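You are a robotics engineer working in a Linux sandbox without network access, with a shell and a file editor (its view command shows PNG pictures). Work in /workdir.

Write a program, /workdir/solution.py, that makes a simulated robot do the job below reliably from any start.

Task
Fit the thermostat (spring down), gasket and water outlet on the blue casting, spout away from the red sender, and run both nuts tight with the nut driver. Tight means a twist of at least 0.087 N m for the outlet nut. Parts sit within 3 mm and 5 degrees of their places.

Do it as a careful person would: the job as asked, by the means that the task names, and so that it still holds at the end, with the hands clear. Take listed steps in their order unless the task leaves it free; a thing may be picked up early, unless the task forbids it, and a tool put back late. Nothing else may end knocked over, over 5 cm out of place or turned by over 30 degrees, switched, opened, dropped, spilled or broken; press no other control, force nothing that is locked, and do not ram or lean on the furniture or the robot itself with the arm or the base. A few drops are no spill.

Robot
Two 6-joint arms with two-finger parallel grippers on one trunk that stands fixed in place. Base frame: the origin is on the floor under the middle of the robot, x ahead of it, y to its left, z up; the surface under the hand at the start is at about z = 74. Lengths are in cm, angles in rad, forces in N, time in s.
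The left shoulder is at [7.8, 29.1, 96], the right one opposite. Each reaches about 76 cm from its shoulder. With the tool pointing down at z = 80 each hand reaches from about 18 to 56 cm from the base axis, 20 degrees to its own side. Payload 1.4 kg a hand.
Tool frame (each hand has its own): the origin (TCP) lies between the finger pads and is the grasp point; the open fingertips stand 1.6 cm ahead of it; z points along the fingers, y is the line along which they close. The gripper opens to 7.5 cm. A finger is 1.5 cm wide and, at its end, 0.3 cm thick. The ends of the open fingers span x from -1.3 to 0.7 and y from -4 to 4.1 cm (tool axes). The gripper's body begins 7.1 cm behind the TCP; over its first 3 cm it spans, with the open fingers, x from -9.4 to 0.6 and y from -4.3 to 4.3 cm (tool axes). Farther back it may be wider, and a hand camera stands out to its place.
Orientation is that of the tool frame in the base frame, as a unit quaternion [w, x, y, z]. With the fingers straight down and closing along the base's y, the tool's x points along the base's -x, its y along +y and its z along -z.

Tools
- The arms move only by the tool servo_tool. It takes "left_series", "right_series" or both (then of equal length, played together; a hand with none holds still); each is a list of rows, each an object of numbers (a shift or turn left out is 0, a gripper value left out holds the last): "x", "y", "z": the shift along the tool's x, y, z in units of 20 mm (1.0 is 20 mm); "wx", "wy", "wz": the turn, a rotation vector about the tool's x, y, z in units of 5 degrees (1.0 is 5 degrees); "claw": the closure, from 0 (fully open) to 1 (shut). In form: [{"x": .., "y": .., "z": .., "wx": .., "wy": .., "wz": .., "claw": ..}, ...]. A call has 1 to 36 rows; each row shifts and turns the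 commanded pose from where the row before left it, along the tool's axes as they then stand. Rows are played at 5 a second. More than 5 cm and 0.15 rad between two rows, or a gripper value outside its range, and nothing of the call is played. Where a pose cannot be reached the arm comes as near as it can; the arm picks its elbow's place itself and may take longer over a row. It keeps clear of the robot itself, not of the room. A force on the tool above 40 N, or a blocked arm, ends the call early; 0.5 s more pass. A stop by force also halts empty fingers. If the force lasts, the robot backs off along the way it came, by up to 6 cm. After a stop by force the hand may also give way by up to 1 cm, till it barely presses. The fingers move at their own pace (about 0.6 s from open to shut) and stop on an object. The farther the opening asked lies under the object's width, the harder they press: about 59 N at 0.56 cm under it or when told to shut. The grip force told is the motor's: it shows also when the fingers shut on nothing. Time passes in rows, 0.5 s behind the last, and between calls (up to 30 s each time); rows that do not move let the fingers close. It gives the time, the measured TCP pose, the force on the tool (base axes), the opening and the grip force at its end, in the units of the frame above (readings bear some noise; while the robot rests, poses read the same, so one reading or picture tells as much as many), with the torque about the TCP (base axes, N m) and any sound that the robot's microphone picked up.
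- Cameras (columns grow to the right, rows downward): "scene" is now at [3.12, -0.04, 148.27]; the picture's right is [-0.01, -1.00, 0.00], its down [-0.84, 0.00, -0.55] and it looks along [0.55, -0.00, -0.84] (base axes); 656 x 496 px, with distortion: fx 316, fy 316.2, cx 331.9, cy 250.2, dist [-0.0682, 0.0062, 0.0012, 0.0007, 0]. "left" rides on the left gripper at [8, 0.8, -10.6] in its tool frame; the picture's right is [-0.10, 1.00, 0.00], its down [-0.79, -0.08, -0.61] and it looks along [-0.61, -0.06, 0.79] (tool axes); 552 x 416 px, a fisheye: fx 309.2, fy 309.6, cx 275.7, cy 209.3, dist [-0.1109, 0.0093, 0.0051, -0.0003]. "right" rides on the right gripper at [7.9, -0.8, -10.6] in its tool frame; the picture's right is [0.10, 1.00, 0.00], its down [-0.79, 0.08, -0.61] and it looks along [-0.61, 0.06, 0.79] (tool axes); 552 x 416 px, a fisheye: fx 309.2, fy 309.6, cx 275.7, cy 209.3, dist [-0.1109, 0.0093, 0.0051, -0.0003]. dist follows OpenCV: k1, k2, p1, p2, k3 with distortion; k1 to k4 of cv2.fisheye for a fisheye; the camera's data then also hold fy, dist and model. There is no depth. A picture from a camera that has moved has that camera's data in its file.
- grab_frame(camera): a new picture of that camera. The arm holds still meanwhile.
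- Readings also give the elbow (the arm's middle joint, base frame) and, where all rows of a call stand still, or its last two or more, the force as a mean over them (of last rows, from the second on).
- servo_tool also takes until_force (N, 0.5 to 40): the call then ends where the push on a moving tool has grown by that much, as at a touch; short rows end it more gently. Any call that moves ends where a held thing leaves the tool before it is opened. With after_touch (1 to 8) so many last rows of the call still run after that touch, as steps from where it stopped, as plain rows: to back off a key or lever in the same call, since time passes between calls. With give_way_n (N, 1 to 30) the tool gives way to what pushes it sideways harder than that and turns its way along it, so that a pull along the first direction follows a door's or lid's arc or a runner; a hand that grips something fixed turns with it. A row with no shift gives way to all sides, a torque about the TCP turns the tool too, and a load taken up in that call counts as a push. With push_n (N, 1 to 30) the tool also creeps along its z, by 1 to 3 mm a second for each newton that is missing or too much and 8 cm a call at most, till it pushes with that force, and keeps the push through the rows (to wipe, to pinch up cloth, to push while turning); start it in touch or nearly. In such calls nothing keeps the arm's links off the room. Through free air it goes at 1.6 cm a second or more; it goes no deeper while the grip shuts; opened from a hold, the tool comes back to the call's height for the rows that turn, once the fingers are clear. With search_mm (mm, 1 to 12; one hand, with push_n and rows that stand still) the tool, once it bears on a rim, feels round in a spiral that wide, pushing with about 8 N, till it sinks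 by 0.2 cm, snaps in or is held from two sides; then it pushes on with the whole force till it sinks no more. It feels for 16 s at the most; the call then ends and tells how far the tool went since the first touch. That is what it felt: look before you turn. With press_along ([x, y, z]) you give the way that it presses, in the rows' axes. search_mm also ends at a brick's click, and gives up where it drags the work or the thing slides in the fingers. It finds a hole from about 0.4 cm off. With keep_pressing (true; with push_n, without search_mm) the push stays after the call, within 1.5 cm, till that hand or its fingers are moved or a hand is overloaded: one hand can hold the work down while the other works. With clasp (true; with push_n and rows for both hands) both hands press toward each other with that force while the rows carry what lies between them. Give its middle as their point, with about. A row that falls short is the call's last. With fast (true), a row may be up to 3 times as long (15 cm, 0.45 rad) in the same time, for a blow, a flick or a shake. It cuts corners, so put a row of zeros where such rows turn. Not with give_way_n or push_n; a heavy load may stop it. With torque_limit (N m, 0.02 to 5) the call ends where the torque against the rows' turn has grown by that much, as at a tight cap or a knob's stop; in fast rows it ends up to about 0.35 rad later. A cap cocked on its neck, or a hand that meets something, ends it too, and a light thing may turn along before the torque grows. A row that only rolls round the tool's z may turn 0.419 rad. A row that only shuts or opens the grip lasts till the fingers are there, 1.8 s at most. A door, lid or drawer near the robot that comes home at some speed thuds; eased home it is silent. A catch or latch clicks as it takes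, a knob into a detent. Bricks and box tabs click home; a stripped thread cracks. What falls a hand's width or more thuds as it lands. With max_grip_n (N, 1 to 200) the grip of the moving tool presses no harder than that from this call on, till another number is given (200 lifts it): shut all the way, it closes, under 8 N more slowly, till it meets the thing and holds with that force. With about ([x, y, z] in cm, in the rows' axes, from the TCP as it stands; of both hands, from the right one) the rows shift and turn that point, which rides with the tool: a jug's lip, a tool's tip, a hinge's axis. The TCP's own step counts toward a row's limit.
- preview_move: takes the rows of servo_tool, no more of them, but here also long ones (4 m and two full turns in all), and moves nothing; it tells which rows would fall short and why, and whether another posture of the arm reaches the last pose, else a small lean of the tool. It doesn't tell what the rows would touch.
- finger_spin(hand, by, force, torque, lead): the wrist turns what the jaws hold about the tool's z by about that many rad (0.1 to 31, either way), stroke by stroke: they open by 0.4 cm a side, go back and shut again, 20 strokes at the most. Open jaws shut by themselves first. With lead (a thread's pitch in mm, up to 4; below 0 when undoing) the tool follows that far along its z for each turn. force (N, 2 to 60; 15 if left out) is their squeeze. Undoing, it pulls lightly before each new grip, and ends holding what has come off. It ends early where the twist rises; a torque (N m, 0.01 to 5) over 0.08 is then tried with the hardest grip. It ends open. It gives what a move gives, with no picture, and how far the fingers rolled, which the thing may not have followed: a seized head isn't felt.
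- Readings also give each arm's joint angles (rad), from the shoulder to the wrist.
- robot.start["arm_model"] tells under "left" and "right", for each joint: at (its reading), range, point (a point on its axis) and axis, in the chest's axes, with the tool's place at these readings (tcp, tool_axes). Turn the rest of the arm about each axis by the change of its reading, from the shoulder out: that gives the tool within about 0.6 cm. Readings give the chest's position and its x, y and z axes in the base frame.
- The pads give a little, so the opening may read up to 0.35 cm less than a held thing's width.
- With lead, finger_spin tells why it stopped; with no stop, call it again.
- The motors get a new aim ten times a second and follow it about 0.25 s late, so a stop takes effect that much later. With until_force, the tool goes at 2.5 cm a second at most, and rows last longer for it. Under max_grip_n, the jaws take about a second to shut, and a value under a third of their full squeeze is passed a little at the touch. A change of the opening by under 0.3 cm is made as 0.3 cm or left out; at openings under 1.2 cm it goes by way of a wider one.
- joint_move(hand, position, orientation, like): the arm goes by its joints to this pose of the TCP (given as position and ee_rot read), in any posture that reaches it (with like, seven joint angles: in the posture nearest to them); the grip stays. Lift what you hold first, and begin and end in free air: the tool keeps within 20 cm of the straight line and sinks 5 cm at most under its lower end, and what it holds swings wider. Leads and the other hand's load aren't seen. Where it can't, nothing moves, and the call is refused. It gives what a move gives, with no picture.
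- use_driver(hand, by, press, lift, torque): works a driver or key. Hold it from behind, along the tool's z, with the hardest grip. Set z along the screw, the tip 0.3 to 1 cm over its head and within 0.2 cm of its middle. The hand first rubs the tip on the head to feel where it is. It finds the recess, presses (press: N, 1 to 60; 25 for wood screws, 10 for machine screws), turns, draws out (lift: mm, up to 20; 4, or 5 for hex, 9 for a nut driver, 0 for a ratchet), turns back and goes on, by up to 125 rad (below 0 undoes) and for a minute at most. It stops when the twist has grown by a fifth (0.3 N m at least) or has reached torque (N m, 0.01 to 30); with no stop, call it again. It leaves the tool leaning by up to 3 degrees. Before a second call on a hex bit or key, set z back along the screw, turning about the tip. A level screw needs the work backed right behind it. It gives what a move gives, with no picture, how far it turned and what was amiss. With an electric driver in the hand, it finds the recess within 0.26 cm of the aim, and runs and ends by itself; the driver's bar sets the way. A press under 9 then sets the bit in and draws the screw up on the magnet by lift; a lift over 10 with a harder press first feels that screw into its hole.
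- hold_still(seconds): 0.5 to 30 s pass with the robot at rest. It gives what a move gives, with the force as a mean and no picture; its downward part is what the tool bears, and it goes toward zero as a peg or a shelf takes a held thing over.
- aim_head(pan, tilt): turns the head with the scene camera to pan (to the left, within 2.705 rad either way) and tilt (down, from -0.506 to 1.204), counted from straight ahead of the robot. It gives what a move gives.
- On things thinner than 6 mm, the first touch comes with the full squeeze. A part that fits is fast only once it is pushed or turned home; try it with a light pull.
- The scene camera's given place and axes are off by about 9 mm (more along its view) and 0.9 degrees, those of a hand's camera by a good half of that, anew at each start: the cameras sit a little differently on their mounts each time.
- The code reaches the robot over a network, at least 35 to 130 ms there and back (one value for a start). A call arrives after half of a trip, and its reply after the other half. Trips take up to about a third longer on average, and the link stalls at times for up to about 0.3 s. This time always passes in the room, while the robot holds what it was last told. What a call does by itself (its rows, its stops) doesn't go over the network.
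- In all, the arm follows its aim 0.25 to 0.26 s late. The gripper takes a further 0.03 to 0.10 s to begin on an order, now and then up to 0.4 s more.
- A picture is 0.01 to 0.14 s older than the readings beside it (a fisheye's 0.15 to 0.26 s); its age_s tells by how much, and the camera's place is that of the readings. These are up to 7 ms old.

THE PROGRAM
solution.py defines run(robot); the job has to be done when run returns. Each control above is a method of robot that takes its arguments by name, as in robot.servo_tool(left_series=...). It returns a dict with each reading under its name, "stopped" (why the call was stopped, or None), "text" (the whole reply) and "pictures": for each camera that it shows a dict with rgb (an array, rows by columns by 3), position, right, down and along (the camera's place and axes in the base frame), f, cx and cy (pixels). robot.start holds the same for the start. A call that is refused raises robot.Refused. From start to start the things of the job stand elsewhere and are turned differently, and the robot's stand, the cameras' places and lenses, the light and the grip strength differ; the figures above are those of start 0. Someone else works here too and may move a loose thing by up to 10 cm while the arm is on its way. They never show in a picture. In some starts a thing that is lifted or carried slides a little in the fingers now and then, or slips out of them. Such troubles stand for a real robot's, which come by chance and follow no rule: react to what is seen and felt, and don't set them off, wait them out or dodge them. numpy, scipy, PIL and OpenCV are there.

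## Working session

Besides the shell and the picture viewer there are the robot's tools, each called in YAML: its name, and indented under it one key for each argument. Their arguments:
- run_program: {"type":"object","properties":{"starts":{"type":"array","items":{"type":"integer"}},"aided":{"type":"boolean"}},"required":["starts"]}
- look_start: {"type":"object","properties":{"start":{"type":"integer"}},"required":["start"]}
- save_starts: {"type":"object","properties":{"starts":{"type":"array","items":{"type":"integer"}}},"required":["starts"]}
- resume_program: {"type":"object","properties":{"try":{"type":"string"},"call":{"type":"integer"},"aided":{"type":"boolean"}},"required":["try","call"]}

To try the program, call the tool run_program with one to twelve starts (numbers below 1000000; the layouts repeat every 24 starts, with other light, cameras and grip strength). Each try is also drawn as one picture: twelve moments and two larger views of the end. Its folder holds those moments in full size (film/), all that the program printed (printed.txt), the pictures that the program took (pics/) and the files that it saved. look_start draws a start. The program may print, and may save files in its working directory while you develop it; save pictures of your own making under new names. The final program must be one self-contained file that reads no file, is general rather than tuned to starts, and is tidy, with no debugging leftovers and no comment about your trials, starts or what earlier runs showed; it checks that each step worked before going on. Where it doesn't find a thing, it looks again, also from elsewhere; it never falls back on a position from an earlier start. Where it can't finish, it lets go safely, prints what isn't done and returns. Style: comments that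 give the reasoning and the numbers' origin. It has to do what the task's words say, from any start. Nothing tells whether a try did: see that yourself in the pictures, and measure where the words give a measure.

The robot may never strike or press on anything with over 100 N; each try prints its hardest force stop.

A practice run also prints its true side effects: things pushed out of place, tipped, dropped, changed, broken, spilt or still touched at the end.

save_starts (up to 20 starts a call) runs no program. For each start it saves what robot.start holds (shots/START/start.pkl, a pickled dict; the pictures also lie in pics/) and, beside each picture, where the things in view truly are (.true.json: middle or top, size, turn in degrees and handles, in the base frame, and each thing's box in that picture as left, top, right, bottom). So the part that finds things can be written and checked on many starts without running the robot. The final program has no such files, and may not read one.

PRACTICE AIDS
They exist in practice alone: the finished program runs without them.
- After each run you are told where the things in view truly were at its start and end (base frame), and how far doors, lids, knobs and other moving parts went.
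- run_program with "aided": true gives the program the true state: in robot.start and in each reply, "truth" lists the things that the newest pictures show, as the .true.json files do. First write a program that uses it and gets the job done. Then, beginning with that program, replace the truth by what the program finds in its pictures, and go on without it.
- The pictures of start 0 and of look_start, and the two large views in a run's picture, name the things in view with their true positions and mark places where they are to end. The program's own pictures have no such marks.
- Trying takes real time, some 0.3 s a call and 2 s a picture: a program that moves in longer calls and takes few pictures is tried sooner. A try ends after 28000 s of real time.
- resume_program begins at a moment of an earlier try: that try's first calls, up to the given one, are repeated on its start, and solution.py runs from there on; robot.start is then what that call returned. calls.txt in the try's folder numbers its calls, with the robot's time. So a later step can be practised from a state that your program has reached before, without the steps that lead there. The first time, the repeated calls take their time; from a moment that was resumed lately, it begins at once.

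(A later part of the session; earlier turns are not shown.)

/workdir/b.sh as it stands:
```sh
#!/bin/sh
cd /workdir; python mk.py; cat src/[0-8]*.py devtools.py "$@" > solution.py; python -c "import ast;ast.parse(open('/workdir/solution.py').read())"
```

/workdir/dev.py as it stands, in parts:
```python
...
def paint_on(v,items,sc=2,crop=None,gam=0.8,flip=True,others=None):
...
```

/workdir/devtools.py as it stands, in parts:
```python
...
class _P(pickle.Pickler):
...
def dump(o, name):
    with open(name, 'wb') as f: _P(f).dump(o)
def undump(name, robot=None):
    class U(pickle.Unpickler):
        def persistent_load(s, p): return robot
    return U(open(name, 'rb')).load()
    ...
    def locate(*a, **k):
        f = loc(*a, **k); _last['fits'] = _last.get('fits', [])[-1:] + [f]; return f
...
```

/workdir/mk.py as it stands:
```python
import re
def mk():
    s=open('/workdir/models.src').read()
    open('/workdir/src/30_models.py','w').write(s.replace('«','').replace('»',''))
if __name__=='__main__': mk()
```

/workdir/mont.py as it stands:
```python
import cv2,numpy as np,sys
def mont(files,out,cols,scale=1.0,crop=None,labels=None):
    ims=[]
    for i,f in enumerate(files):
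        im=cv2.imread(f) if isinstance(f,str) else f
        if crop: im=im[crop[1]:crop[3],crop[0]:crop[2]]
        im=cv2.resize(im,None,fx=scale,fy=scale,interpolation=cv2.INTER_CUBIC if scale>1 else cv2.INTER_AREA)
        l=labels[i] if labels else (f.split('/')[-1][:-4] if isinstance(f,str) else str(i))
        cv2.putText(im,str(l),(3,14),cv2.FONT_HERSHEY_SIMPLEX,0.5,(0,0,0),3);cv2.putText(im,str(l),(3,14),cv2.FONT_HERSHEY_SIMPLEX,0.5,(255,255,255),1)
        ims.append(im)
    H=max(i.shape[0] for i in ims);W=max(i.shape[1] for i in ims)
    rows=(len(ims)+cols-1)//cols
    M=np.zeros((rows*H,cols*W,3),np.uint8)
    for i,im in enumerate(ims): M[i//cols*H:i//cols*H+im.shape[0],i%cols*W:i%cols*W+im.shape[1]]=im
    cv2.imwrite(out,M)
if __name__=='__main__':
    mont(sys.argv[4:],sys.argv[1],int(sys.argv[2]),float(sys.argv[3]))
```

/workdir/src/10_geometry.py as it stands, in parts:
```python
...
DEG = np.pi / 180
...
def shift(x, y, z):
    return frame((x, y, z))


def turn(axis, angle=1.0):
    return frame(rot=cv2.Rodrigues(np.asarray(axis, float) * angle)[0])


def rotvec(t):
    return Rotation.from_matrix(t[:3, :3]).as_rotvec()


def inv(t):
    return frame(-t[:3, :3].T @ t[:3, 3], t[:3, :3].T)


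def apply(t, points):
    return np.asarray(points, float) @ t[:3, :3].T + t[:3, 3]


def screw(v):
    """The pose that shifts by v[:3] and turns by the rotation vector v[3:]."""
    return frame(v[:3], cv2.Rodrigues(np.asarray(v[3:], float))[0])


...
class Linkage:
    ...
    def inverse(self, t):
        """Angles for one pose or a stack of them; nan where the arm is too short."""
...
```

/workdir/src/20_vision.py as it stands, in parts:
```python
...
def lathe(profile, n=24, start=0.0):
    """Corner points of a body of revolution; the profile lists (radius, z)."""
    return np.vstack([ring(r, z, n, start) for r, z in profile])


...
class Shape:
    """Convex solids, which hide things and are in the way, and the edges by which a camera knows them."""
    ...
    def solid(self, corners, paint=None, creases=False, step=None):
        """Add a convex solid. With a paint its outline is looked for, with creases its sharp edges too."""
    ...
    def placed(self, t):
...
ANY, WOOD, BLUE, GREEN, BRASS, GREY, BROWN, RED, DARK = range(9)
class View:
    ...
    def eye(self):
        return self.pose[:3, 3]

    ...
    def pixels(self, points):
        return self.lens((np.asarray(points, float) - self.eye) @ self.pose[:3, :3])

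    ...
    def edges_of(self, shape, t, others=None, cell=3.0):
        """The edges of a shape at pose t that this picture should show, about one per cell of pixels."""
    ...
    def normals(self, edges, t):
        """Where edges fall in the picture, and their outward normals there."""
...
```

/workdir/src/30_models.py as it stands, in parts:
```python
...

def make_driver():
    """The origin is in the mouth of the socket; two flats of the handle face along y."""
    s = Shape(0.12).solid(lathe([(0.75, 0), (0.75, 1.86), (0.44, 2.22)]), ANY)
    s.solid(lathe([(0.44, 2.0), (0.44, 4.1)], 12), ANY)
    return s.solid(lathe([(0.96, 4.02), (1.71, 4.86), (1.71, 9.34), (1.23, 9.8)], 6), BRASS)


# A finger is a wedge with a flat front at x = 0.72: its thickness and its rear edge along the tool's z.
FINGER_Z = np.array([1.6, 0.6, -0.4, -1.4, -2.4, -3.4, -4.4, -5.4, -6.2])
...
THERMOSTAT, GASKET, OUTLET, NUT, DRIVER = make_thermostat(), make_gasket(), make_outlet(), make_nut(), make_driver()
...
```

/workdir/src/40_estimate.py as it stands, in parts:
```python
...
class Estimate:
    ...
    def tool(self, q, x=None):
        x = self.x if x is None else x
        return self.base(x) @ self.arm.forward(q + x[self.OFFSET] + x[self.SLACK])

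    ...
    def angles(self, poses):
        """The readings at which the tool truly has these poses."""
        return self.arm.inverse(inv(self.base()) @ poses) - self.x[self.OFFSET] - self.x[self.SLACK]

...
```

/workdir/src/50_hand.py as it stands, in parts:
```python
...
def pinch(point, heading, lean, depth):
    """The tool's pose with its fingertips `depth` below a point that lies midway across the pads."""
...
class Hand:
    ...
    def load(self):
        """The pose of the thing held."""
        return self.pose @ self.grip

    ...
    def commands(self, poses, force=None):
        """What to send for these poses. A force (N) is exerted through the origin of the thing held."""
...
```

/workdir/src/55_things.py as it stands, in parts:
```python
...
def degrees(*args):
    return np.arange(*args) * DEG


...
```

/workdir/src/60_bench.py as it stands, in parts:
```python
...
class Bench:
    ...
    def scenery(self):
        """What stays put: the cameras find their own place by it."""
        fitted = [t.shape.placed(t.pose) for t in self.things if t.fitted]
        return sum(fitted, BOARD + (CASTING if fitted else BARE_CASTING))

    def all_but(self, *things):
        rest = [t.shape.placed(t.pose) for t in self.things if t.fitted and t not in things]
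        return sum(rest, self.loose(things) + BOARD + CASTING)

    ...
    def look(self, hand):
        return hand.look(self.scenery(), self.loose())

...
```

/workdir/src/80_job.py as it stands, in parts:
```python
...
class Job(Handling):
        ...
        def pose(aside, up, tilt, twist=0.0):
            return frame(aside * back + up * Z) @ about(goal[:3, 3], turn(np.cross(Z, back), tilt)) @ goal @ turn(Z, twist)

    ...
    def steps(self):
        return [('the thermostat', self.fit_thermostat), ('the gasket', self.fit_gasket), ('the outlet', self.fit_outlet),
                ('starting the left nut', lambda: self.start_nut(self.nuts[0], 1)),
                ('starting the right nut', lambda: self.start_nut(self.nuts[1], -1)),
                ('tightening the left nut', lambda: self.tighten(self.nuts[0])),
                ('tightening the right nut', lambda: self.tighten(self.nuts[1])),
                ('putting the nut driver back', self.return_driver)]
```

```bash
cd /workdir && cat runs/024_start13/log.txt | cut -c1-220 | tail -120
```

```text
[49]  plan gasket left pen 0.0 lean 23 q [ -5.  49.  -8. -52. -21. -64.] -> [-34.  45. -14. -52. -13. -34.] goal
[59]   held [ 6.43 22.36 -0.22] y8 t0.3 m 0.92 0.90 dg [-0.11  0.25  0.08] F [ 5.7 -0.5 -1.8]  true [ 6.5 22.3 -0.3] y8 t0
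[59]  pick gasket True 1.2
[61]   held [-0.3   0.05  4.06] y0 t0.6 m 0.50 0.44 dg [-0.01  0.02  0.02] F [ 1.7 -1.3  0.7]  true [-0.3  0.   4. ] y0 t1
[63]   held [-0.18  0.01  2.15] y0 t0.4 m 0.74 0.75 dg [-0.    0.    0.01] F [ 1.6 -1.5  2.2]  true [-0.1 -0.1  2.1] y0 t0
[67]  rubbed 0.2 1.5 [-0.15  0.11  0.43] y-0 t0.4
[68]   held [-0.15  0.11  0.37] y1 t0.4 m 0.79 0.79 dg [ 0.    0.03 -0.01] F [-0.7  0.2  0.2]  true [-0.1  0.   0.4] y0 t1
[72]  check gasket [-0.09  0.05  0.11] y0 t0.5 m 0.88  true [-0.1  0.   0.1] y0 t0
== 2 the outlet call 72 t=138 real 143
[72]  plan outlet right pen 0.0 lean 30 q [ 12.  46.  -1. -72.   9.  17.] -> [ 37.  47. -17. -58.  -3.  -5.] goal
[75]  spot outlet [  5.52 -20.07  -5.47] y-0 t0.3  true [  6.9 -20.   -1.8] y0 t0
[75]  plan outlet right pen 0.0 lean 30 q [ 12.  46.  -2. -71.   9.  16.] -> [ 37.  48. -18. -58.  -3.  -5.] goal
[85]   held [  5.12 -20.11  -1.47] y-0 t1.0 m 0.80 0.82 dg [-0.02 -0.03  0.07] F [ 0.4  0.5 -4.3]  true [  6.5 -20.    2.2] y0 t1
[85]  pick outlet True 5.1
[87]   look jump right [ 0.04 -0.03 -0.27] 0.80
[87]   held [-0.3  -0.22  3.55] y1 t1.2 m 0.84 0.85 dg [-0.01 -0.    0.  ] F [ 3.1  2.5 -1. ]  true [ 1.  -0.2  7.3] y0 t1
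[89]   held [-0.39 -0.31  1.91] y0 t0.8 m 0.84 0.84 dg [ 0.   -0.   -0.01] F [-0.7  0.2  0.7]  true [ 1.  -0.3  5.6] y0 t0
[93]  rubbed 0.25 4 [-0.13  0.03  0.04] y-0 t0.4
[94]   held [-0.01 -0.05  0.16] y0 t0.3 m 0.80 0.79 dg [-0.01 -0.01  0.01] F [0.3 0.6 5.5]  true [ 1.4 -0.1  3.9] y0 t0
[98]  check outlet [-0.   -0.06  0.15] y0 t0.2 m 0.84  true [ 1.4 -0.1  3.9] y0 t0
== 3 starting the left nut call 98 t=188 real 219
[98]  plan nut left pen 0.0 lean 24 q [-49.  46.   3. -74.  -6. -14.] -> [-30.  40.  -8. -56.   8.  18.] goal
[101]  spot nut [-12.06  -8.16  -6.56] y57 t0.0  true [-12.   -8.1  -6.6] y58 t0
[101]  plan nut left pen 0.0 lean 24 q [-49.  46.   3. -74.  -6. -14.] -> [-30.  40.  -8. -56.   8.  18.] goal
[111]   held [-12.27  -8.09  -2.2 ] y55 t1.6 m 0.74 0.74 dg [0.   0.   0.01] F [ 0.9 -1.  -2.5]  true [-12.2  -8.   -2.2] y55 t0
[111]  pick nut True 0.92
[113]   held [-0.24  4.37  4.74] y109 t0.3 m 0.90 0.89 dg [0.01 0.   0.01] F [-0.6  0.4  1.6]  true [-0.4  4.3  4.8] y108 t2
[115]   held [-0.15  4.51  2.59] y109 t0.2 m 0.87 0.88 dg [ 0. -0. -0.] F [-0.9  0.3  1.7]  true [-0.3  4.5  2.7] y109 t2
[119]  rubbed 0.25 6 [-0.04  4.58  1.77] y110 t0.0
[121]   look jump left [-0.1   0.05 -0.26] 0.75
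[121]   held [0.05 4.59 1.83] y80 t0.4 m 0.85 0.86 dg [-0.01 -0.01  0.02] F [ 8.5 -4.8 -7.9]  true [0.  4.6 1.9] y81 t0
[126]  check nut [0.01 4.63 1.89] y80 t0.5 m 0.98  true [0.  4.6 1.9] y81 t0
== 4 starting the right nut call 126 t=242 real 283
[126]  plan nut right pen 0.0 lean 32 q [  23.   22.   53. -105.    5.    9.] -> [ 30.  41.  -7. -63.  11.  18.] goal
[129]  spot nut [-13.89 -18.41  -6.56] y31 t0.0  true [-13.8 -18.5  -6.6] y-31 t0
[129]  plan nut right pen 0.0 lean 32 q [  23.   22.   53. -105.    5.    8.] -> [ 30.  41.  -7. -63.  11.  18.] goal
[136]   held [-13.76 -18.44  -2.16] y31 t1.1 m 0.79 0.80 dg [ 0.03 -0.    0.11] F [-0.1 -0.2 -3.2]  true [-13.7 -18.6  -2.2] y-29 t0
[136]  pick nut True 0.9
[138]   held [ 0.14 -4.76  4.49] y50 t0.1 m 0.84 0.85 dg [-0.    0.01  0.  ] F [-8.  -4.3  0.2]  true [ 0.1 -4.8  4.5] y-11 t1
[140]   held [ 0.07 -4.69  2.49] y50 t0.5 m 0.85 0.89 dg [-0.   -0.01  0.  ] F [-1.9 -0.9  1.4]  true [ 0.1 -4.7  2.5] y-11 t1
[143]  rubbed 0.25 6 [-0.05 -4.65  1.76] y50 t0.5
[145]   look jump right [-0.08 -0.13 -0.29] 0.79
[145]   held [-0.   -4.56  1.9 ] y21 t0.4 m 0.90 0.91 dg [ 0.01 -0.01  0.02] F [ 0.  -0.4 -7.3]  true [ 0.  -4.6  1.9] y-38 t0
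[150]  check nut [-0.02 -4.58  1.92] y20 t0.6 m 0.97  true [ 0.  -4.6  1.9] y-38 t0
== 5 tightening the left nut call 150 t=290 real 346
[150]  FIND nut driver
[152]  spot nut driver None  true [ -3.5 -29.   -0.6] y0 t0
[155]  spot nut driver None  true [ -3.5 -29.   -0.6] y0 t0
[158]  spot nut driver None  true [ -3.5 -29.   -0.6] y0 t0
[161]  spot nut driver [ -3.46 -29.08  -5.5 ] y-15 t0.0  true [ -3.5 -29.   -0.6] y0 t0
[161]  plan nut driver right pen 0.0 lean 50 q [  10.   19.   46. -110.  -18.  -16.] -> [ 33.  45. -21. -61.  35.  36.] goal
[164]   look jump right [0.21 0.01 0.14] 0.93
[164]  spot nut driver [ -3.61 -29.06  -5.44] y-19 t0.3  true [ -3.5 -29.   -0.6] y0 t0
[164]  plan nut driver right pen 0.0 lean 50 q [  11.   19.   45. -108.  -23.  -20.] -> [ 33.  45. -21. -61.  35.  36.] goal
[174]   held [ -3.75 -28.96  -1.28] y-15 t1.7 m 0.80 0.78 dg [-0.11 -0.08  0.03] F [ 0.2 -0.3 -2.8]  true [ -3.6 -29.    3.6] y0 t1
[174]  pick nut driver True 2.98
[176]   look jump right [-0.05  0.02 -0.26] 0.85
[176]   held [-0.54  4.25  4.71] y20 t8.0 m 0.63 0.62 dg [-0.    0.01  0.  ] F [-0.7  0.7  1.6]  true [-1.2  4.   9.6] y35 t9
[178]   held [-0.46  4.32  2.95] y20 t7.7 m 0.53 0.55 dg [ 0.01  0.01 -0.01] F [-1.1  0.3  0.7]  true [-1.1  4.1  7.8] y35 t9
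[182]   held [-0.01  4.67  1.56] y-1 t0.2 m 0.78 0.77 dg [-0.04  0.01  0.  ] F [-7.5 -4.9  3.5]  true [-0.1  4.6  6.4] y13 t1
[182]  hook_in True
[257]  drive 75 [0.04 0.08 0.1  0.08 0.09 0.08 0.08 0.06 0.09 0.06 0.22 0.47] open 2.69 2.71 3.09
[260]   look jump right [ 0.33 -0.44 -0.69] 0.66
[260]   held [-0.14  4.69  1.06] y-4 t2.2 m 0.60 0.72 dg [-0.13  0.01  0.76] F [  1.6  -8.8 -17.5]  true [-0.3  4.8  6. ] y-2 t3
[261]  check nut [-0.    4.58  1.29] y-3 t0.1 m 0.00  true [-0.2  4.7  1.4] y59 t1
[261]  RECOVER the nut is not in its place
[264]   look jump right [-0.22  0.16 -0.07] 0.77
[264]   held [-0.74  5.52  1.84] y56 t9.5 m 0.49 0.67 dg [ 0.38 -0.04 -0.08] F [-2.3 -0.2 -1. ]  true [-1.3  4.8  6.6] y58 t17
[266]   held [-0.36  4.85  1.85] y56 t9.1 m 0.69 0.71 dg [ 0.   -0.   -0.02] F [-6.3 -3.9 -1.6]  true [-0.9  4.1  6.7] y57 t16
[270]   look jump right [ 0.19 -0.15  0.14] 0.85
[270]   held [1.43 5.75 1.73] y34 t4.5 m 0.71 0.67 dg [-0.03 -0.01  0.07] F [ 1.4 -0.3 10.3]  true [0.8 5.4 6.6] y31 t1
[270]  hook_in False
[272]   look jump right [-0.07 -0.08 -0.38] 0.86
[274]   held [-0.61  4.97  1.81] y57 t9.2 m 0.64 0.70 dg [-0.01  0.01  0.04] F [-1.9 -0.9 -2.8]  true [-1.2  4.2  6.6] y54 t5
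[278]   look jump right [ 0.18 -0.19  0.19] 0.73
[278]   held [0.72 5.09 1.46] y38 t2.2 m 0.50 0.55 dg [ 0.   -0.02  0.02] F [-5.8 -7.3 11.5]  true [0.3 5.  6.4] y36 t6
[278]  hook_in False
[280]   look jump right [-0.07 -0.19 -0.62] 0.73
[282]   held [-0.71  4.95  1.79] y39 t8.4 m 0.67 0.69 dg [-0.01  0.01 -0.02] F [ 0.5  1.3 -0.9]  true [-1.4  4.4  6.6] y38 t5
[284]   held [-0.59  4.8   1.78] y39 t8.3 m 0.62 0.64 dg [-0.01 -0.01 -0.01] F [-2.5 -2.1 -0.2]  true [-1.3  4.3  6.6] y38 t5
[288]   held [0.53 4.81 1.34] y21 t3.0 m 0.65 0.73 dg [-0.01  0.03  0.05] F [-6.1 -6.4 11.3]  true [0.2 4.9 6.2] y20 t4
[288]  hook_in False
[290]   look jump right [ 0.1  -0.33 -0.62] 0.79
[292]   look jump right [ 0.23 -0.13 -0.23] 0.73
[292]   held [0.19 4.75 1.46] y21 t8.7 m 0.55 0.61 dg [ 0.    0.01 -0.02] F [13.2  6.4 -6.7]  true [-0.7  4.6  6.3] y20 t6
[294]   held [0.09 4.77 1.46] y21 t8.9 m 0.57 0.60 dg [-0.    0.02 -0.  ] F [ 7.4 -2.  -9.1]  true [-0.8  4.6  6.3] y20 t7
[296]   held [0.35 4.68 1.38] y1 t2.8 m 0.70 0.76 dg [-0.02  0.04  0.01] F [ 5.6  3.8 10.3]  true [0.1 4.9 6.2] y0 t3
[296]  hook_in False
[298]   look jump right [ 0.01 -0.17 -0.56] 0.70
[298]  RECOVER the socket does not go over the nut
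[301]   held [-0.85  5.16  1.87] y26 t8.5 m 0.59 0.69 dg [ 0.01 -0.06 -0.01] F [4.7 5.  0. ]  true [-1.5  5.   6.6] y26 t15
[303]   held [1.09 5.84 0.96] y4 t5.7 m 0.64 0.82 dg [ 0.66 -0.01 -0.11] F [0.8 3.1 7.3]  true [0.4 5.7 5.8] y4 t9
[303]  hook_in False
[305]   look jump right [ 0.09 -0.27 -0.28] 0.80
[307]   held [-0.66  5.01  2.05] y63 t8.9 m 0.77 0.77 dg [-0.   -0.02 -0.  ] F [-5.6 -4.  -0.7]  true [-1.2  4.2  6.9] y63 t12
[311]   look jump right [ 0.18 -0.19  0.15] 0.77
[311]   held [0.32 4.83 1.09] y47 t2.0 m 0.71 0.76 dg [-0.02  0.02  0.06] F [-5.5 -8.6 12.1]  true [-0.1  4.7  6. ] y49 t1
[311]  hook_in True
[313]  drive 2 [1.44 0.5 ] open 2.62 2.7800000000000002 2.94
[316]   look jump right [ 0.05 -0.21 -0.62] 0.65
[316]   held [-0.09  4.68  1.2 ] y41 t5.2 m 0.64 0.77 dg [-0.35  0.04  0.88] F [ -0.1  -2.1 -16.3]  true [-0.8  4.5  6.2] y33 t5
[317]  check nut [-0.02  4.63  1.3 ] y41 t0.1 m 0.00  true [-0.4  4.6  1.6] y-24 t3
[317]  RECOVER the nut is not in its place
Traceback (most recent call last):
  File "solution.py", line 1776, in dev_run
    job.attempt(step)
    ~~~~~~~~~~~^^^^^^
  File "solution.py", line 1636, in attempt
    return step(*args)
  File "solution.py", line 1647, in <lambda>
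    ('tightening the left nut', lambda: self.tighten(self.nuts[0])),
                                        ~~~~~~~~~~~~^^^^^^^^^^^^^^
  File "solution.py", line 1596, in tighten
    self.drive(hand, self.engage(hand, nut))
                     ~~~~~~~~~~~^^^^^^^^^^^
  File "solution.py", line 1553, in engage
    raise Failed('there is no room to turn the nut driver')
<run_path>.Failed: there is no room to turn the nut driver

real 1308 cpu 73 {'cpu_costs': 3, 'cpu_travel': 2, 'cpu_look': 38, 'cpu_spot': 11, 'cpu_plan': 3, 'cpu_see_held': 30, 'cpu_pick': 8, 'cpu_rub': 0, 'cpu_find': 3, 'cpu_hook_in': 14, 'cpu_recover': 0}
```

```bash
cd /workdir && python mont.py v/m.png 3 0.9 runs/024_start2/o_166_spot_nutdriver.png runs/024_start2/o_174_held_nutdriver.png runs/024_start2/o_222_held_nutdriver.png runs/024_start13/o_164_spot_nutdriver.png runs/024_start13/o_174_held_nutdriver.png runs/024_start13/o_260_held_nutdriver.png; ls runs/024_start2/pics | head -100 | tr '\n' ' '
```

```text
000_left.json 000_left.png 000_right.json 000_right.png 000_scene.json 000_scene.png 005_scene.json 005_scene.png 007_left.json 007_left.png 010_left.json 010_left.png 012_left.json 012_left.png 016_right.json 016_right.png 019_right.json 019_right.png 021_right.json 021_right.png 026_left.json 026_left.png 028_left.json 028_left.png 038_left.json 038_left.png 041_left.json 041_left.png 043_left.json 043_left.png 048_left.json 048_left.png 054_left.json 054_left.png 059_left.json 059_left.png 061_left.json 061_left.png 064_left.json 064_left.png 073_left.json 073_left.png 076_left.json 076_left.png 078_left.json 078_left.png 084_left.json 084_left.png 089_left.json 089_left.png 093_right.json 093_right.png 095_right.json 095_right.png 104_right.json 104_right.png 106_right.json 106_right.png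 109_right.json 109_right.png 115_right.json 115_right.png 119_right.json 119_right.png 123_left.json 123_left.png 125_left.json 125_left.png 134_left.json 134_left.png 136_left.json 136_left.png 139_left.json 139_left.png 141_left.json 141_left.png 147_left.json 147_left.png 152_left.json 152_left.png 156_right.json 156_right.png 160_left.json 160_left.png 162_left.json 162_left.png 165_right.json 165_right.png 168_right.json 168_right.png 170_right.json 170_right.png 178_right.json 178_right.png 181_right.json 181_right.png 183_right.json 183_right.png 189_right.json 189_right.png 
```

View /workdir/v/m.png

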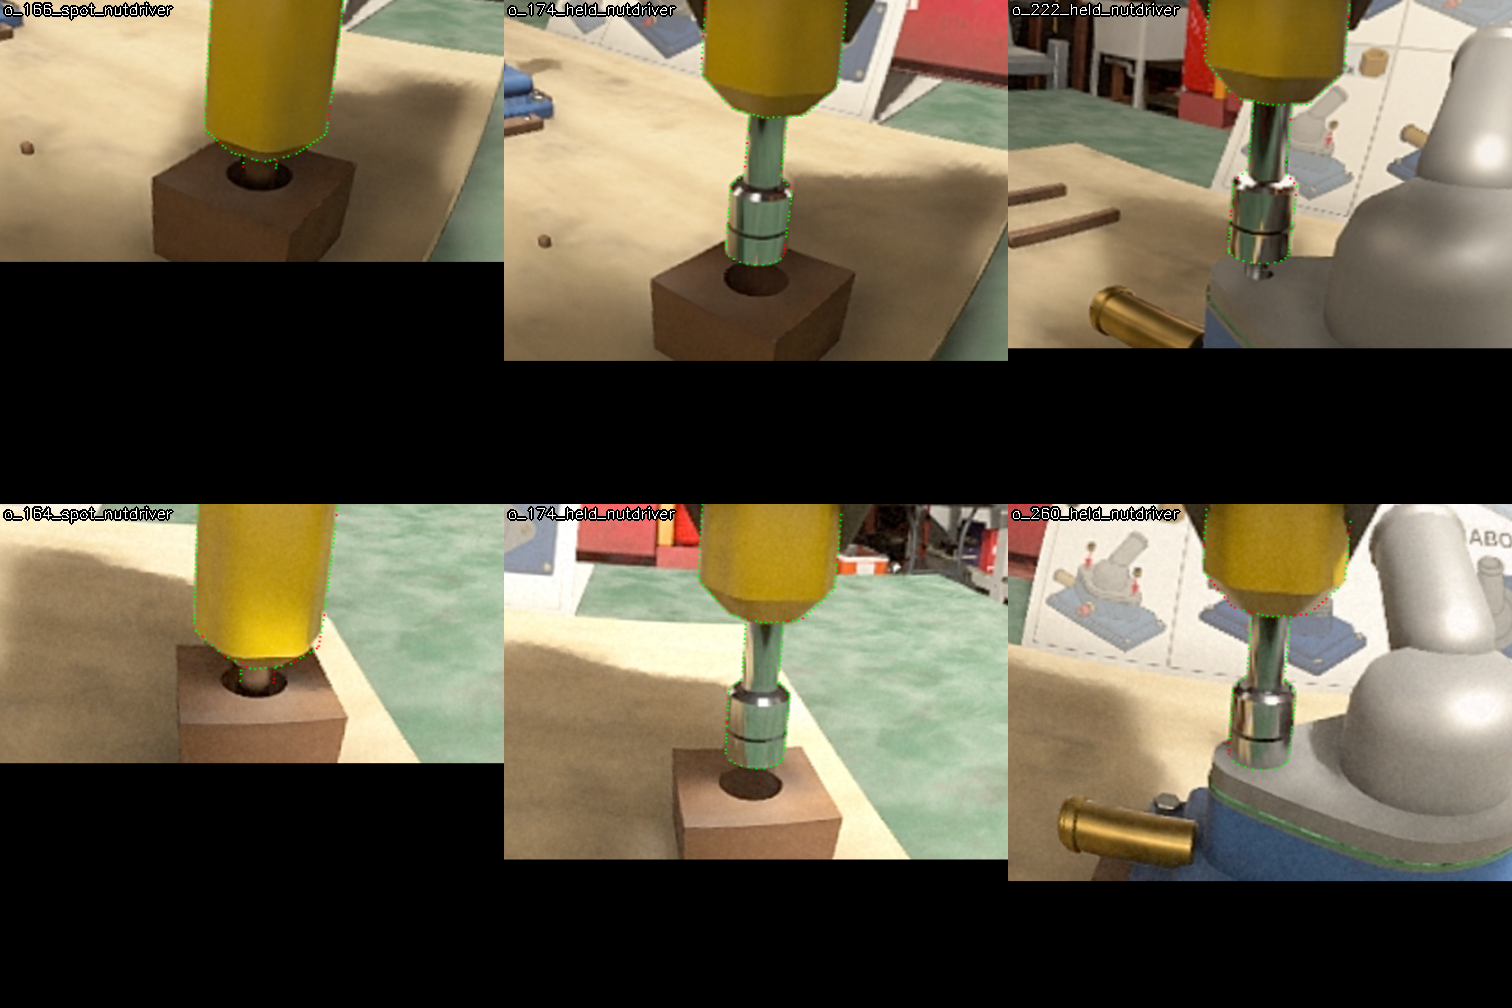

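```bash
cd /workdir && ls runs/024_start2/pics | grep png | tail -32 | tr '\n' ' '; echo; sed -n 160,182p runs/024_start2/calls.txt | cut -c1-150; cat runs/024_start2/pics/189_right.json; grep -h -A12 '"name": "nut driver' shots/0/*/*scene*.true.json shots/0/*scene*.true.json 2>/dev/null | head -30
```

```text
181_right.png 183_right.png 189_right.png 194_right.png 196_right.png 198_right.png 205_right.png 207_right.png 209_right.png 214_right.png 216_right.png 218_right.png 220_right.png 225_right.png 227_right.png 229_right.png 231_right.png 235_right.png 238_right.png 240_right.png 242_right.png 246_right.png 248_right.png 250_right.png 253_right.png 257_right.png 341_right.png 342_right.png 345_right.png 347_right.png 349_right.png 354_right.png 
160 317.5 s servo_tool
161 318.4 s servo_tool
162 321.0 s servo_tool
163 322.8 s servo_tool
164 322.9 s grab_frame
165 327.7 s servo_tool
166 327.7 s grab_frame
167 330.1 s servo_tool
168 330.2 s grab_frame
169 332.2 s servo_tool
170 333.1 s servo_tool
171 334.1 s servo_tool
172 335.9 s servo_tool
173 338.2 s servo_tool
174 338.3 s grab_frame
175 343.8 s servo_tool
176 343.8 s grab_frame
177 346.4 s servo_tool
178 346.5 s grab_frame
179 348.3 s servo_tool
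180 349.3 s servo_tool
181 356.9 s servo_tool
182 356.9 s grab_frame
{"position": [37.9, -8.14, 89.25], "right": [-0.4664, 0.8807, -0.0824], "down": [0.2693, 0.2302, 0.9351], "along": [0.8425, 0.414, -0.3446], "f": 309.2, "cx": 275.7, "cy": 209.3, "fy": 309.6, "dist": [-0.1109, 0.0093, 0.0051, -0.0003], "model": "fisheye", "age_s": 0.165}
```

```bash
cd /workdir && cat >> dev.py <<'EOF'
def pic_of(run,call):
    calls=[int(l.split()[0]) for l in open(run+'/calls.txt') if 'grab_frame' in l]
    files=[f for f in sorted(glob.glob(run+'/pics/*.png'),key=lambda s:int(os.path.basename(s).split('_')[0])) if '/000_' not in f]
    f=files[calls.index(call)]; d=json.load(open(f[:-3]+'json')); d['rgb']=cv2.imread(f)[...,::-1].copy()
    return f.split('_')[-1][:-4],d
class Fake:
    calls=0
    def __init__(s,run): s.run=run
    def grab_frame(s,camera):
        side,d=pic_of(s.run,s.calls); assert side==camera; return {'pictures':{side:d}}
def relook(job,run,call,opening=None):
    fake=Fake(run); fake.calls=call; side,_=pic_of(run,call); h=job.hands[side=='right']; h.robot=fake
    if opening is not None: h.opening=opening
    return h,job.look(h)
EOF
cat > t23.py <<'EOF'
from dev import *
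ims=[]; V=[]
for run,calls in (('runs/024_start2',(166,168)),('runs/024_start13',(152,155,158,161,164,167,168))):
    job,n,o=undump(run+'/ck_5.pkl')
    job.driver.pose=job.driver.home
    for c in calls:
        try: h,v=relook(job,run,c,4.65 if c>=164 else 7.5)
        except ValueError: continue
        print(run,c,v.fit and v.fit.share); V.append((v,job.all_but(job.driver)))
        ims.append(paint_on(v,[(DRIVER,job.driver.home)],2,(v.pixels(job.driver.home[:3,3]+6.5*Z),100),others=job.all_but(job.driver)))
mont(ims,'v/m.png',4,0.95)
dump(V,'v_driver.pkl')
EOF
python t23.py
```

```text
runs/024_start2 166 0.8381549219820713
runs/024_start2 168 0.8074734173720429
runs/024_start13 152 0.8144169481921695
runs/024_start13 155 0.8186264777061496
runs/024_start13 158 0.7994501107778889
runs/024_start13 161 0.7905436331641523
runs/024_start13 164 0.935675672660532
```

View /workdir/v/m.png

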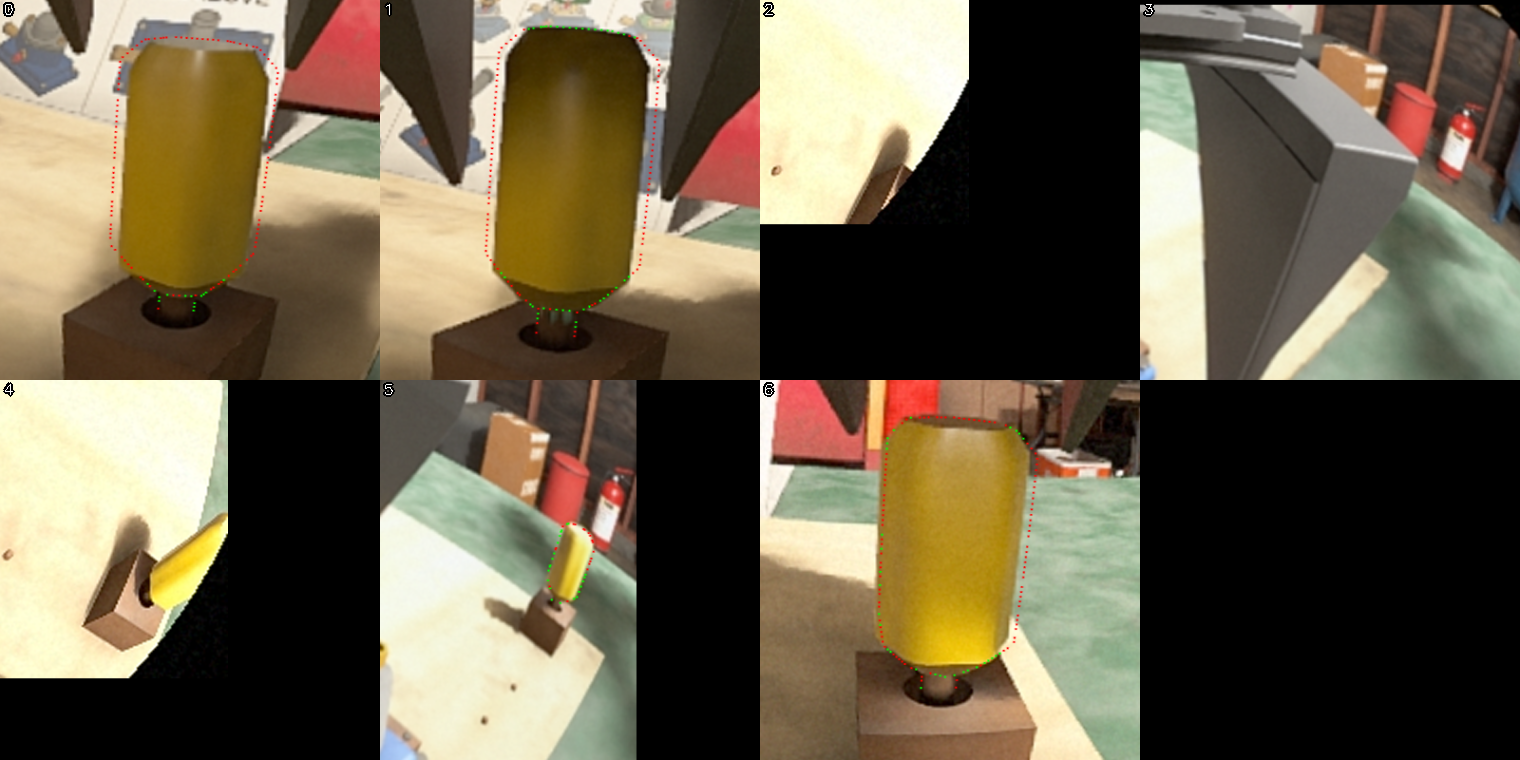

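```bash
cd /workdir && cat > t23b.py <<'EOF'
from dev import *
ims=[];lab=[]
for run,calls in (('runs/024_start2',(168,174,182,222,296,300)),('runs/024_start13',(164,174,182,260,270,288))):
    for c in calls:
        try: side,d=pic_of(run,c)
        except ValueError: continue
        im=d['rgb'][::-1,::-1].astype(float)
        m=((im[...,0]>2.2*im[...,2])&(im[...,1]>1.8*im[...,2])&(im[...,0]>40)).astype(np.uint8)
        n,l,st,ce=cv2.connectedComponentsWithStats(m); i=1+st[1:,4].argmax(); x,y=ce[i].astype(int)
        cr=im[max(0,y-80):y+110,x-60:x+60]; g=cr[...,1]; lo,hi=np.percentile(im[l==i][:,1],[2,99])
        ims.append(cv2.cvtColor(np.clip((g-lo*.7)/(hi-lo*.7)*255,0,255).astype(np.uint8),cv2.COLOR_GRAY2BGR)); lab.append('%s %d h%.0f'%(run[-2:],c,np.degrees(np.arctan2(d['along'][1],d['along'][0]))))
mont(ims,'v/m.png',6,2.1,labels=lab)
EOF
python t23b.py; grep -rn "opening\|open" runs/020*/printed.txt | head -20
```

```text
(no output)
```

View /workdir/v/m.png

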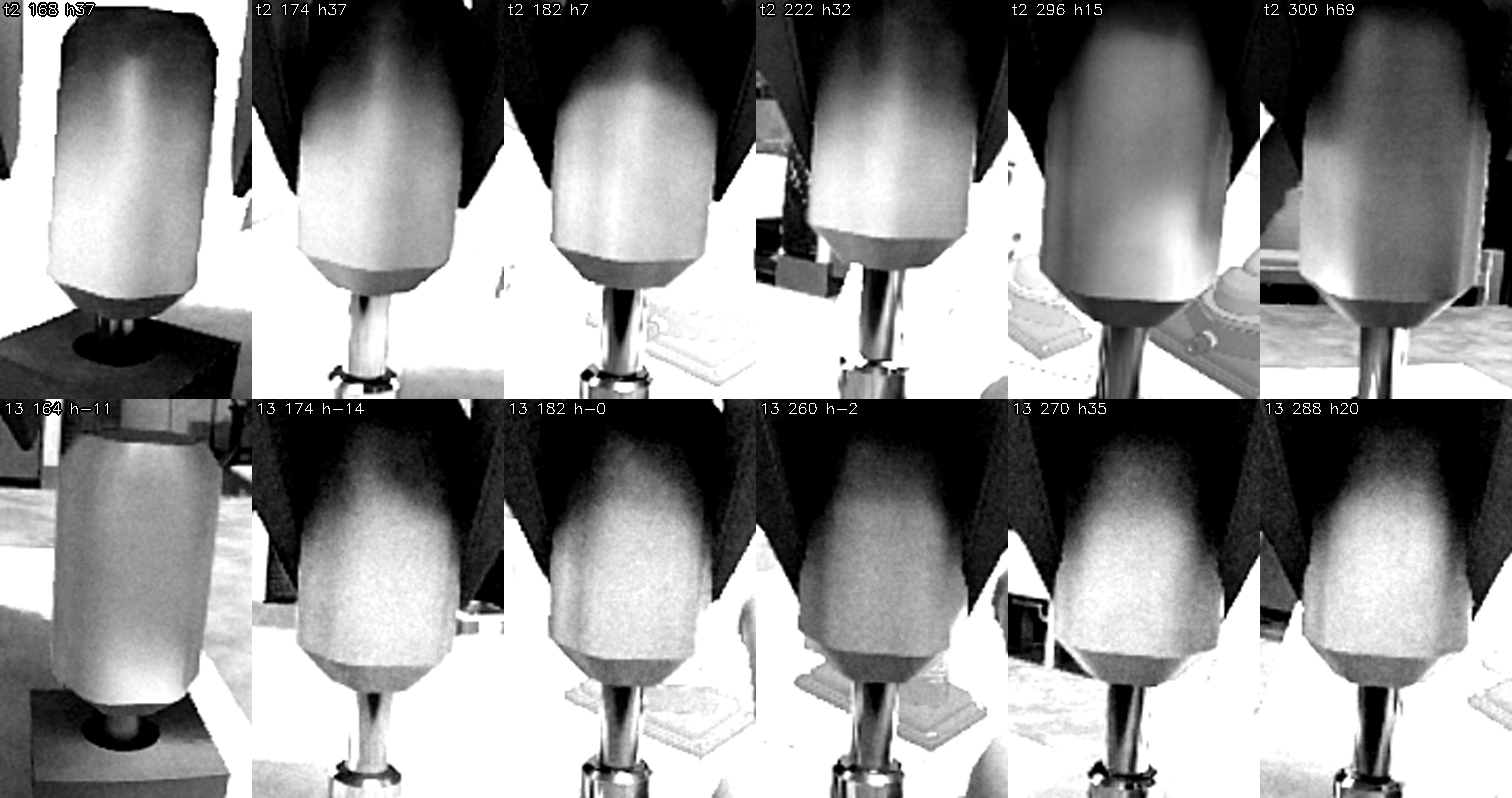

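```bash
cd /workdir && cat > t24.py <<'EOF'
from dev import *
from scipy.optimize import least_squares
def mk(p):
    s = Shape(0.12).solid(lathe([(p[0], 0), (p[0], p[1]), (p[3], p[2])]), ANY)
    s.solid(lathe([(p[3], 2.0), (p[3], 4.1)], 12), ANY)
    return s.solid(lathe([(p[4], p[5]), (p[6], p[7]), (p[6], p[8]), (p[9], p[10])], 6, np.pi/6), BRASS)
p=np.array([.75,1.86,2.22,.44,.96,4.02,1.71,4.86,9.34,1.23,9.8])
V=[(v,o,shift(-3.5,-29,-5.5),[.04,.04,.02,.004,.004,.01]) for i,(v,o) in enumerate(undump('v_driver.pkl')) if i in (0,1,5,6)]
for run,calls in (('runs/024_start2',((174,shift(-3.7,-29,-1.3),3.06),(222,shift(0,4.6,1.45)@turn(Z,-4*DEG),3.06))),('runs/024_start13',((174,shift(-3.6,-29,-1.3),2.98),(182,shift(0,4.6,1.5)@turn(Z,13*DEG),2.98)))):
    job,n,o=undump(run+'/ck_5.pkl'); job.driver.pose=job.driver.home
    for c,t,op in calls:
        job.hands[1].held=job.driver; job.hands[1].grip=np.eye(4)
        h=job.hands[1]; fake=Fake(run); fake.calls=c; h.robot=fake; h.opening=op
        v=h.look(job.scenery(),DRIVER.placed(t)); V.append((v,job.all_but(job.driver),t,[.06,.06,.06,.015,.015,.02]))
T=[t for _,_,t,_ in V]
for it in range(5):
    S=mk(p); A=[];b=[]
    J=[]
    for k,(v,o,t,pr) in enumerate(V):
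        f=locate(S,t,[v],pr,o,draws=3); T[k]=f.pose
        e=v.edges_of(S,f.pose,o); uv,n=v.normals(e,f.pose); off,st=v.steps(uv,n,e[:,16],3)
        i=(st*np.exp(-.5*(off/1.5)**2)).argmax(1); r=off[np.arange(len(i)),i]; w=st[np.arange(len(i)),i]*np.exp(-.5*(r/1.2)**2)
        # move of edge points with params: via nearest corner interpolation
        cols=[]
        c0=[lathe([(p[0], 0), (p[0], p[1]), (p[3], p[2])]),lathe([(p[3], 2.0), (p[3], 4.1)], 12),lathe([(p[4], p[5]), (p[6], p[7]), (p[6], p[8]), (p[9], p[10])], 6, np.pi/6)]
        for j in range(len(p)):
            q=p.copy(); q[j]+=1e-3
            prof=lambda p:[[(p[0], 0), (p[0], p[1]), (p[3], p[2])],[(p[3], 2.0), (p[3], 4.1)],[(p[4], p[5]), (p[6], p[7]), (p[6], p[8]), (p[9], p[10])]]
            P=e[:,:3].copy()
            for s in range(3):
                m=e[:,17]==s; a=np.array(prof(p)[s]); c=np.array(prof(q)[s]); z=P[m,2]
                P[m,:2]*=(np.interp(z,a[:,1],c[:,0])/np.interp(z,a[:,1],a[:,0]))[:,None]; P[m,2]=np.interp(z,a[:,1],c[:,1])
            cols.append(((v.pixels(apply(f.pose,P))-uv)*n).sum(1)*1e3)
        pj=np.stack([((v.pixels(apply(f.pose@screw(1e-4*d),e[:,:3]))-uv)*n).sum(1)*1e4 for d in np.eye(6)],1)
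        M=np.zeros((len(e)+6,len(p)+6*len(V))); M[:-6,:len(p)]=np.array(cols).T; M[:-6,len(p)+6*k:len(p)+6*k+6]=pj
        M[:-6]*=np.sqrt(w)[:,None]; M[-6:,len(p)+6*k:len(p)+6*k+6]=np.diag(1/np.array(pr)); A.append(M); b.append(np.r_[r*np.sqrt(w),-f.x/np.array(pr)])
        if it in (0,4): print(k,'%.2f'%f.merit,f.x.round(3))
    A.append(np.eye(len(p),len(p)+6*len(V))*5); b.append(np.zeros(len(p)))
    d=np.linalg.lstsq(np.vstack(A),np.concatenate(b),rcond=None)[0]; p=p+d[:len(p)]; print(p)
ims=[paint_on(v,[(S,t)],2,(v.pixels(apply(t,4.5*Z)),100),others=o) for (v,o,_,_),t in zip(V,T)]
mont(ims,'v/m.png',4,0.95)
EOF
python t24.py
```

```text
0 0.61 [ 0.01 -0.01 -0.01  0.    0.    0.  ]
1 0.64 [ 0.04  0.01 -0.   -0.    0.   -0.  ]
2 0.78 [-0.   -0.01  0.    0.   -0.    0.  ]
3 0.55 [ 0.01  0.07  0.01 -0.01  0.    0.  ]
4 0.75 [-0.03 -0.01 -0.03  0.01  0.01  0.02]
5 0.67 [ 0.01  0.1  -0.   -0.01  0.   -0.  ]
6 0.47 [-0.09  0.05  0.02 -0.01 -0.   -0.  ]
7 0.44 [-0.01  0.08  0.05 -0.   -0.01 -0.  ]
[0.76 1.86 2.24 0.43 0.93 4.02 1.68 4.81 9.32 1.2  9.82]
[0.76 1.87 2.24 0.43 0.89 4.   1.65 4.76 9.27 1.21 9.83]
[0.76 1.86 2.25 0.43 0.88 3.99 1.64 4.75 9.24 1.22 9.83]
[0.77 1.86 2.25 0.43 0.87 3.99 1.64 4.74 9.23 1.22 9.83]
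0 0.85 [-0.02 -0.   -0.01 -0.   -0.   -0.  ]
1 0.98 [ 0.02 -0.01 -0.02 -0.   -0.    0.  ]
2 0.88 [-0.01 -0.    0.    0.   -0.    0.  ]
3 0.82 [ 0.    0.02  0.   -0.    0.    0.01]
4 0.87 [ 0.   -0.03 -0.05 -0.    0.01  0.01]
5 0.74 [-0.06  0.04  0.08  0.01 -0.03  0.01]
6 0.79 [-0.07  0.04  0.01 -0.01  0.    0.01]
7 0.84 [ 0.03  0.08  0.04  0.   -0.01  0.01]
[0.77 1.86 2.25 0.43 0.87 3.98 1.64 4.74 9.23 1.22 9.83]
```

View /workdir/v/m.png

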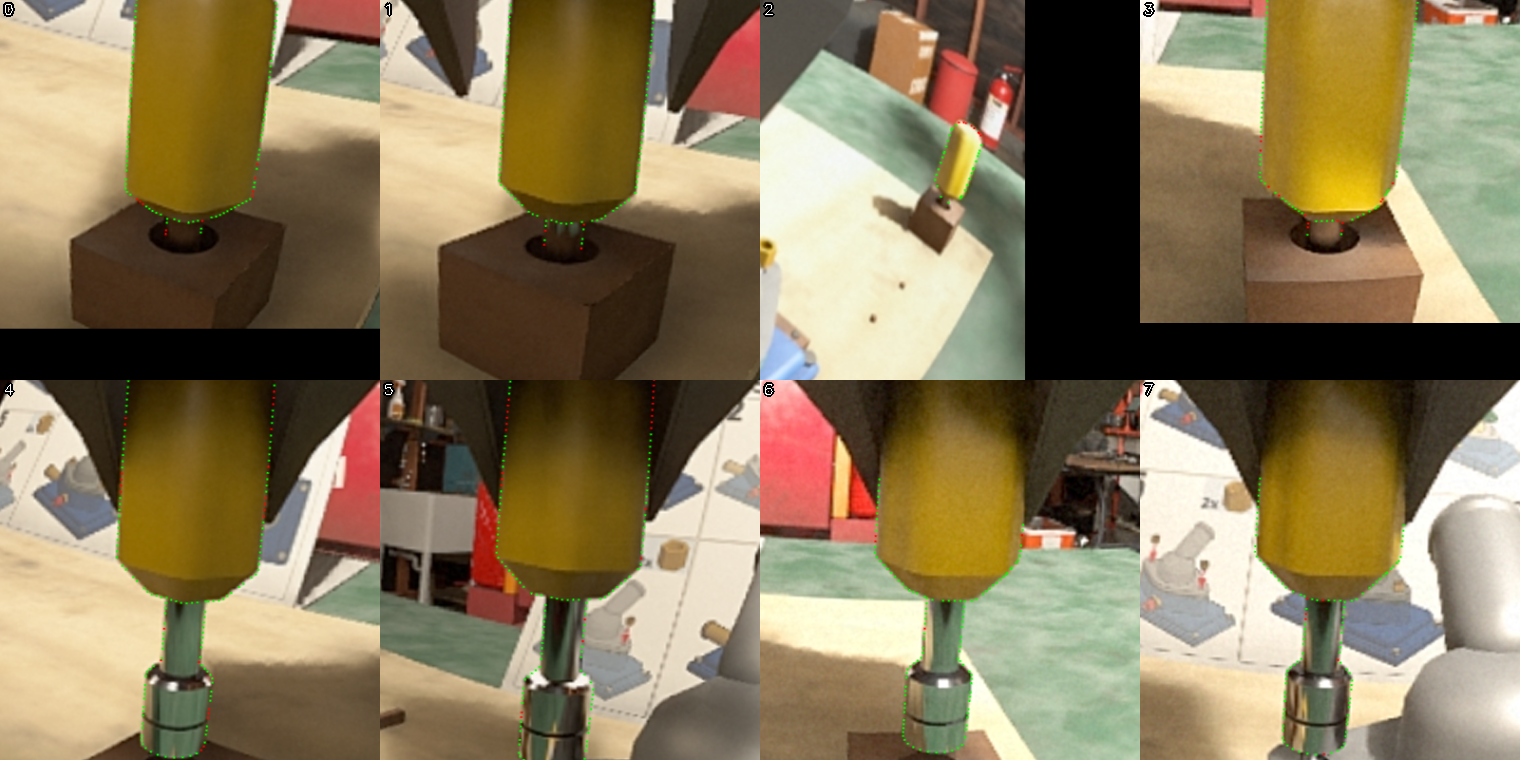

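```bash
cd /workdir && python - <<'EOF'
s=open('models.src').read()
a=s.index('def make_driver'); b=s.index('# A finger is a wedge')
s=s[:a]+'''def make_driver():
    """The origin is in the mouth of the socket. The socket's flats and the handle's best grip face along y."""
    s = Shape(0.12).solid(lathe([(0.77, 0), (0.77, 1.86), (0.43, 2.25)]), ANY)
    s.solid(lathe([(0.43, 2.0), (0.43, 4.1)], 12), ANY)
    return s.solid(lathe([(0.87, 3.98), (1.64, 4.74), (1.64, 9.23), (1.22, 9.83)], 6, np.pi / 6), BRASS)


'''+s[b:]
s=s.replace('«','').replace('»','')
open('src/30_models.py','w').write(s)
EOF
rm models.src mk.py; sed -i 's/ python mk.py;//' b.sh; cat b.sh
cat > t25.py <<'EOF'
from dev import *
job,n,o=undump('runs/024_start2/ck_5.pkl'); h=job.hands[1]
for hd in (0,20,60):
    h.grip=inv(pinch([0,0,7.4],0,50*DEG,2.0)); P=shift(0,4.6,3)@turn(Z,hd*DEG)
    a,b=[h.estimate.tool(h.arm.inverse(h.commands([P@inv(h.grip)],f)[0]))@h.grip for f in (None,Z)]
    print(hd,(b-a)[:3,3],np.degrees(rotvec(b@inv(a))),np.degrees(h.estimate.angles(P@inv(h.grip))))
    for f in (X,Y):
        b=h.estimate.tool(h.arm.inverse(h.commands([P@inv(h.grip)],f)[0]))@h.grip; print('   ',(b-a)[:3,3])
h.grip=inv(pinch([0,0,2.],0,30*DEG,.95)); P=shift(0,0,3)@turn(Z,0)
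a,b=[h.estimate.tool(h.arm.inverse(h.commands([P@inv(h.grip)@turn(Z,0)],f)[0]))@h.grip for f in (None,Z)]; print((b-a)[:3,3])
EOF
python t25.py
```

```text
#!/bin/sh
cd /workdir; cat src/[0-8]*.py devtools.py "$@" > solution.py; python -c "import ast;ast.parse(open('/workdir/solution.py').read())"
0 [0.19 0.15 0.24] [ 0.37 -0.47 -0.07] [ 47.45  43.95 -21.33 -61.12 -33.94 -32.29]
    [0.32 0.11 0.2 ]
    [0.11 0.5  0.15]
20 [0.23 0.19 0.29] [ 0.46 -0.53 -0.04] [ 44.2   37.59  -8.72 -75.83 -17.87 -13.46]
    [0.35 0.08 0.23]
    [0.08 0.45 0.2 ]
60 [0.23 0.19 0.29] [ 0.44 -0.55  0.04] [ 36.16  37.61  -8.71 -75.9   18.46  18.5 ]
    [0.47 0.06 0.23]
    [0.06 0.32 0.19]
[0.14 0.09 0.16]
```

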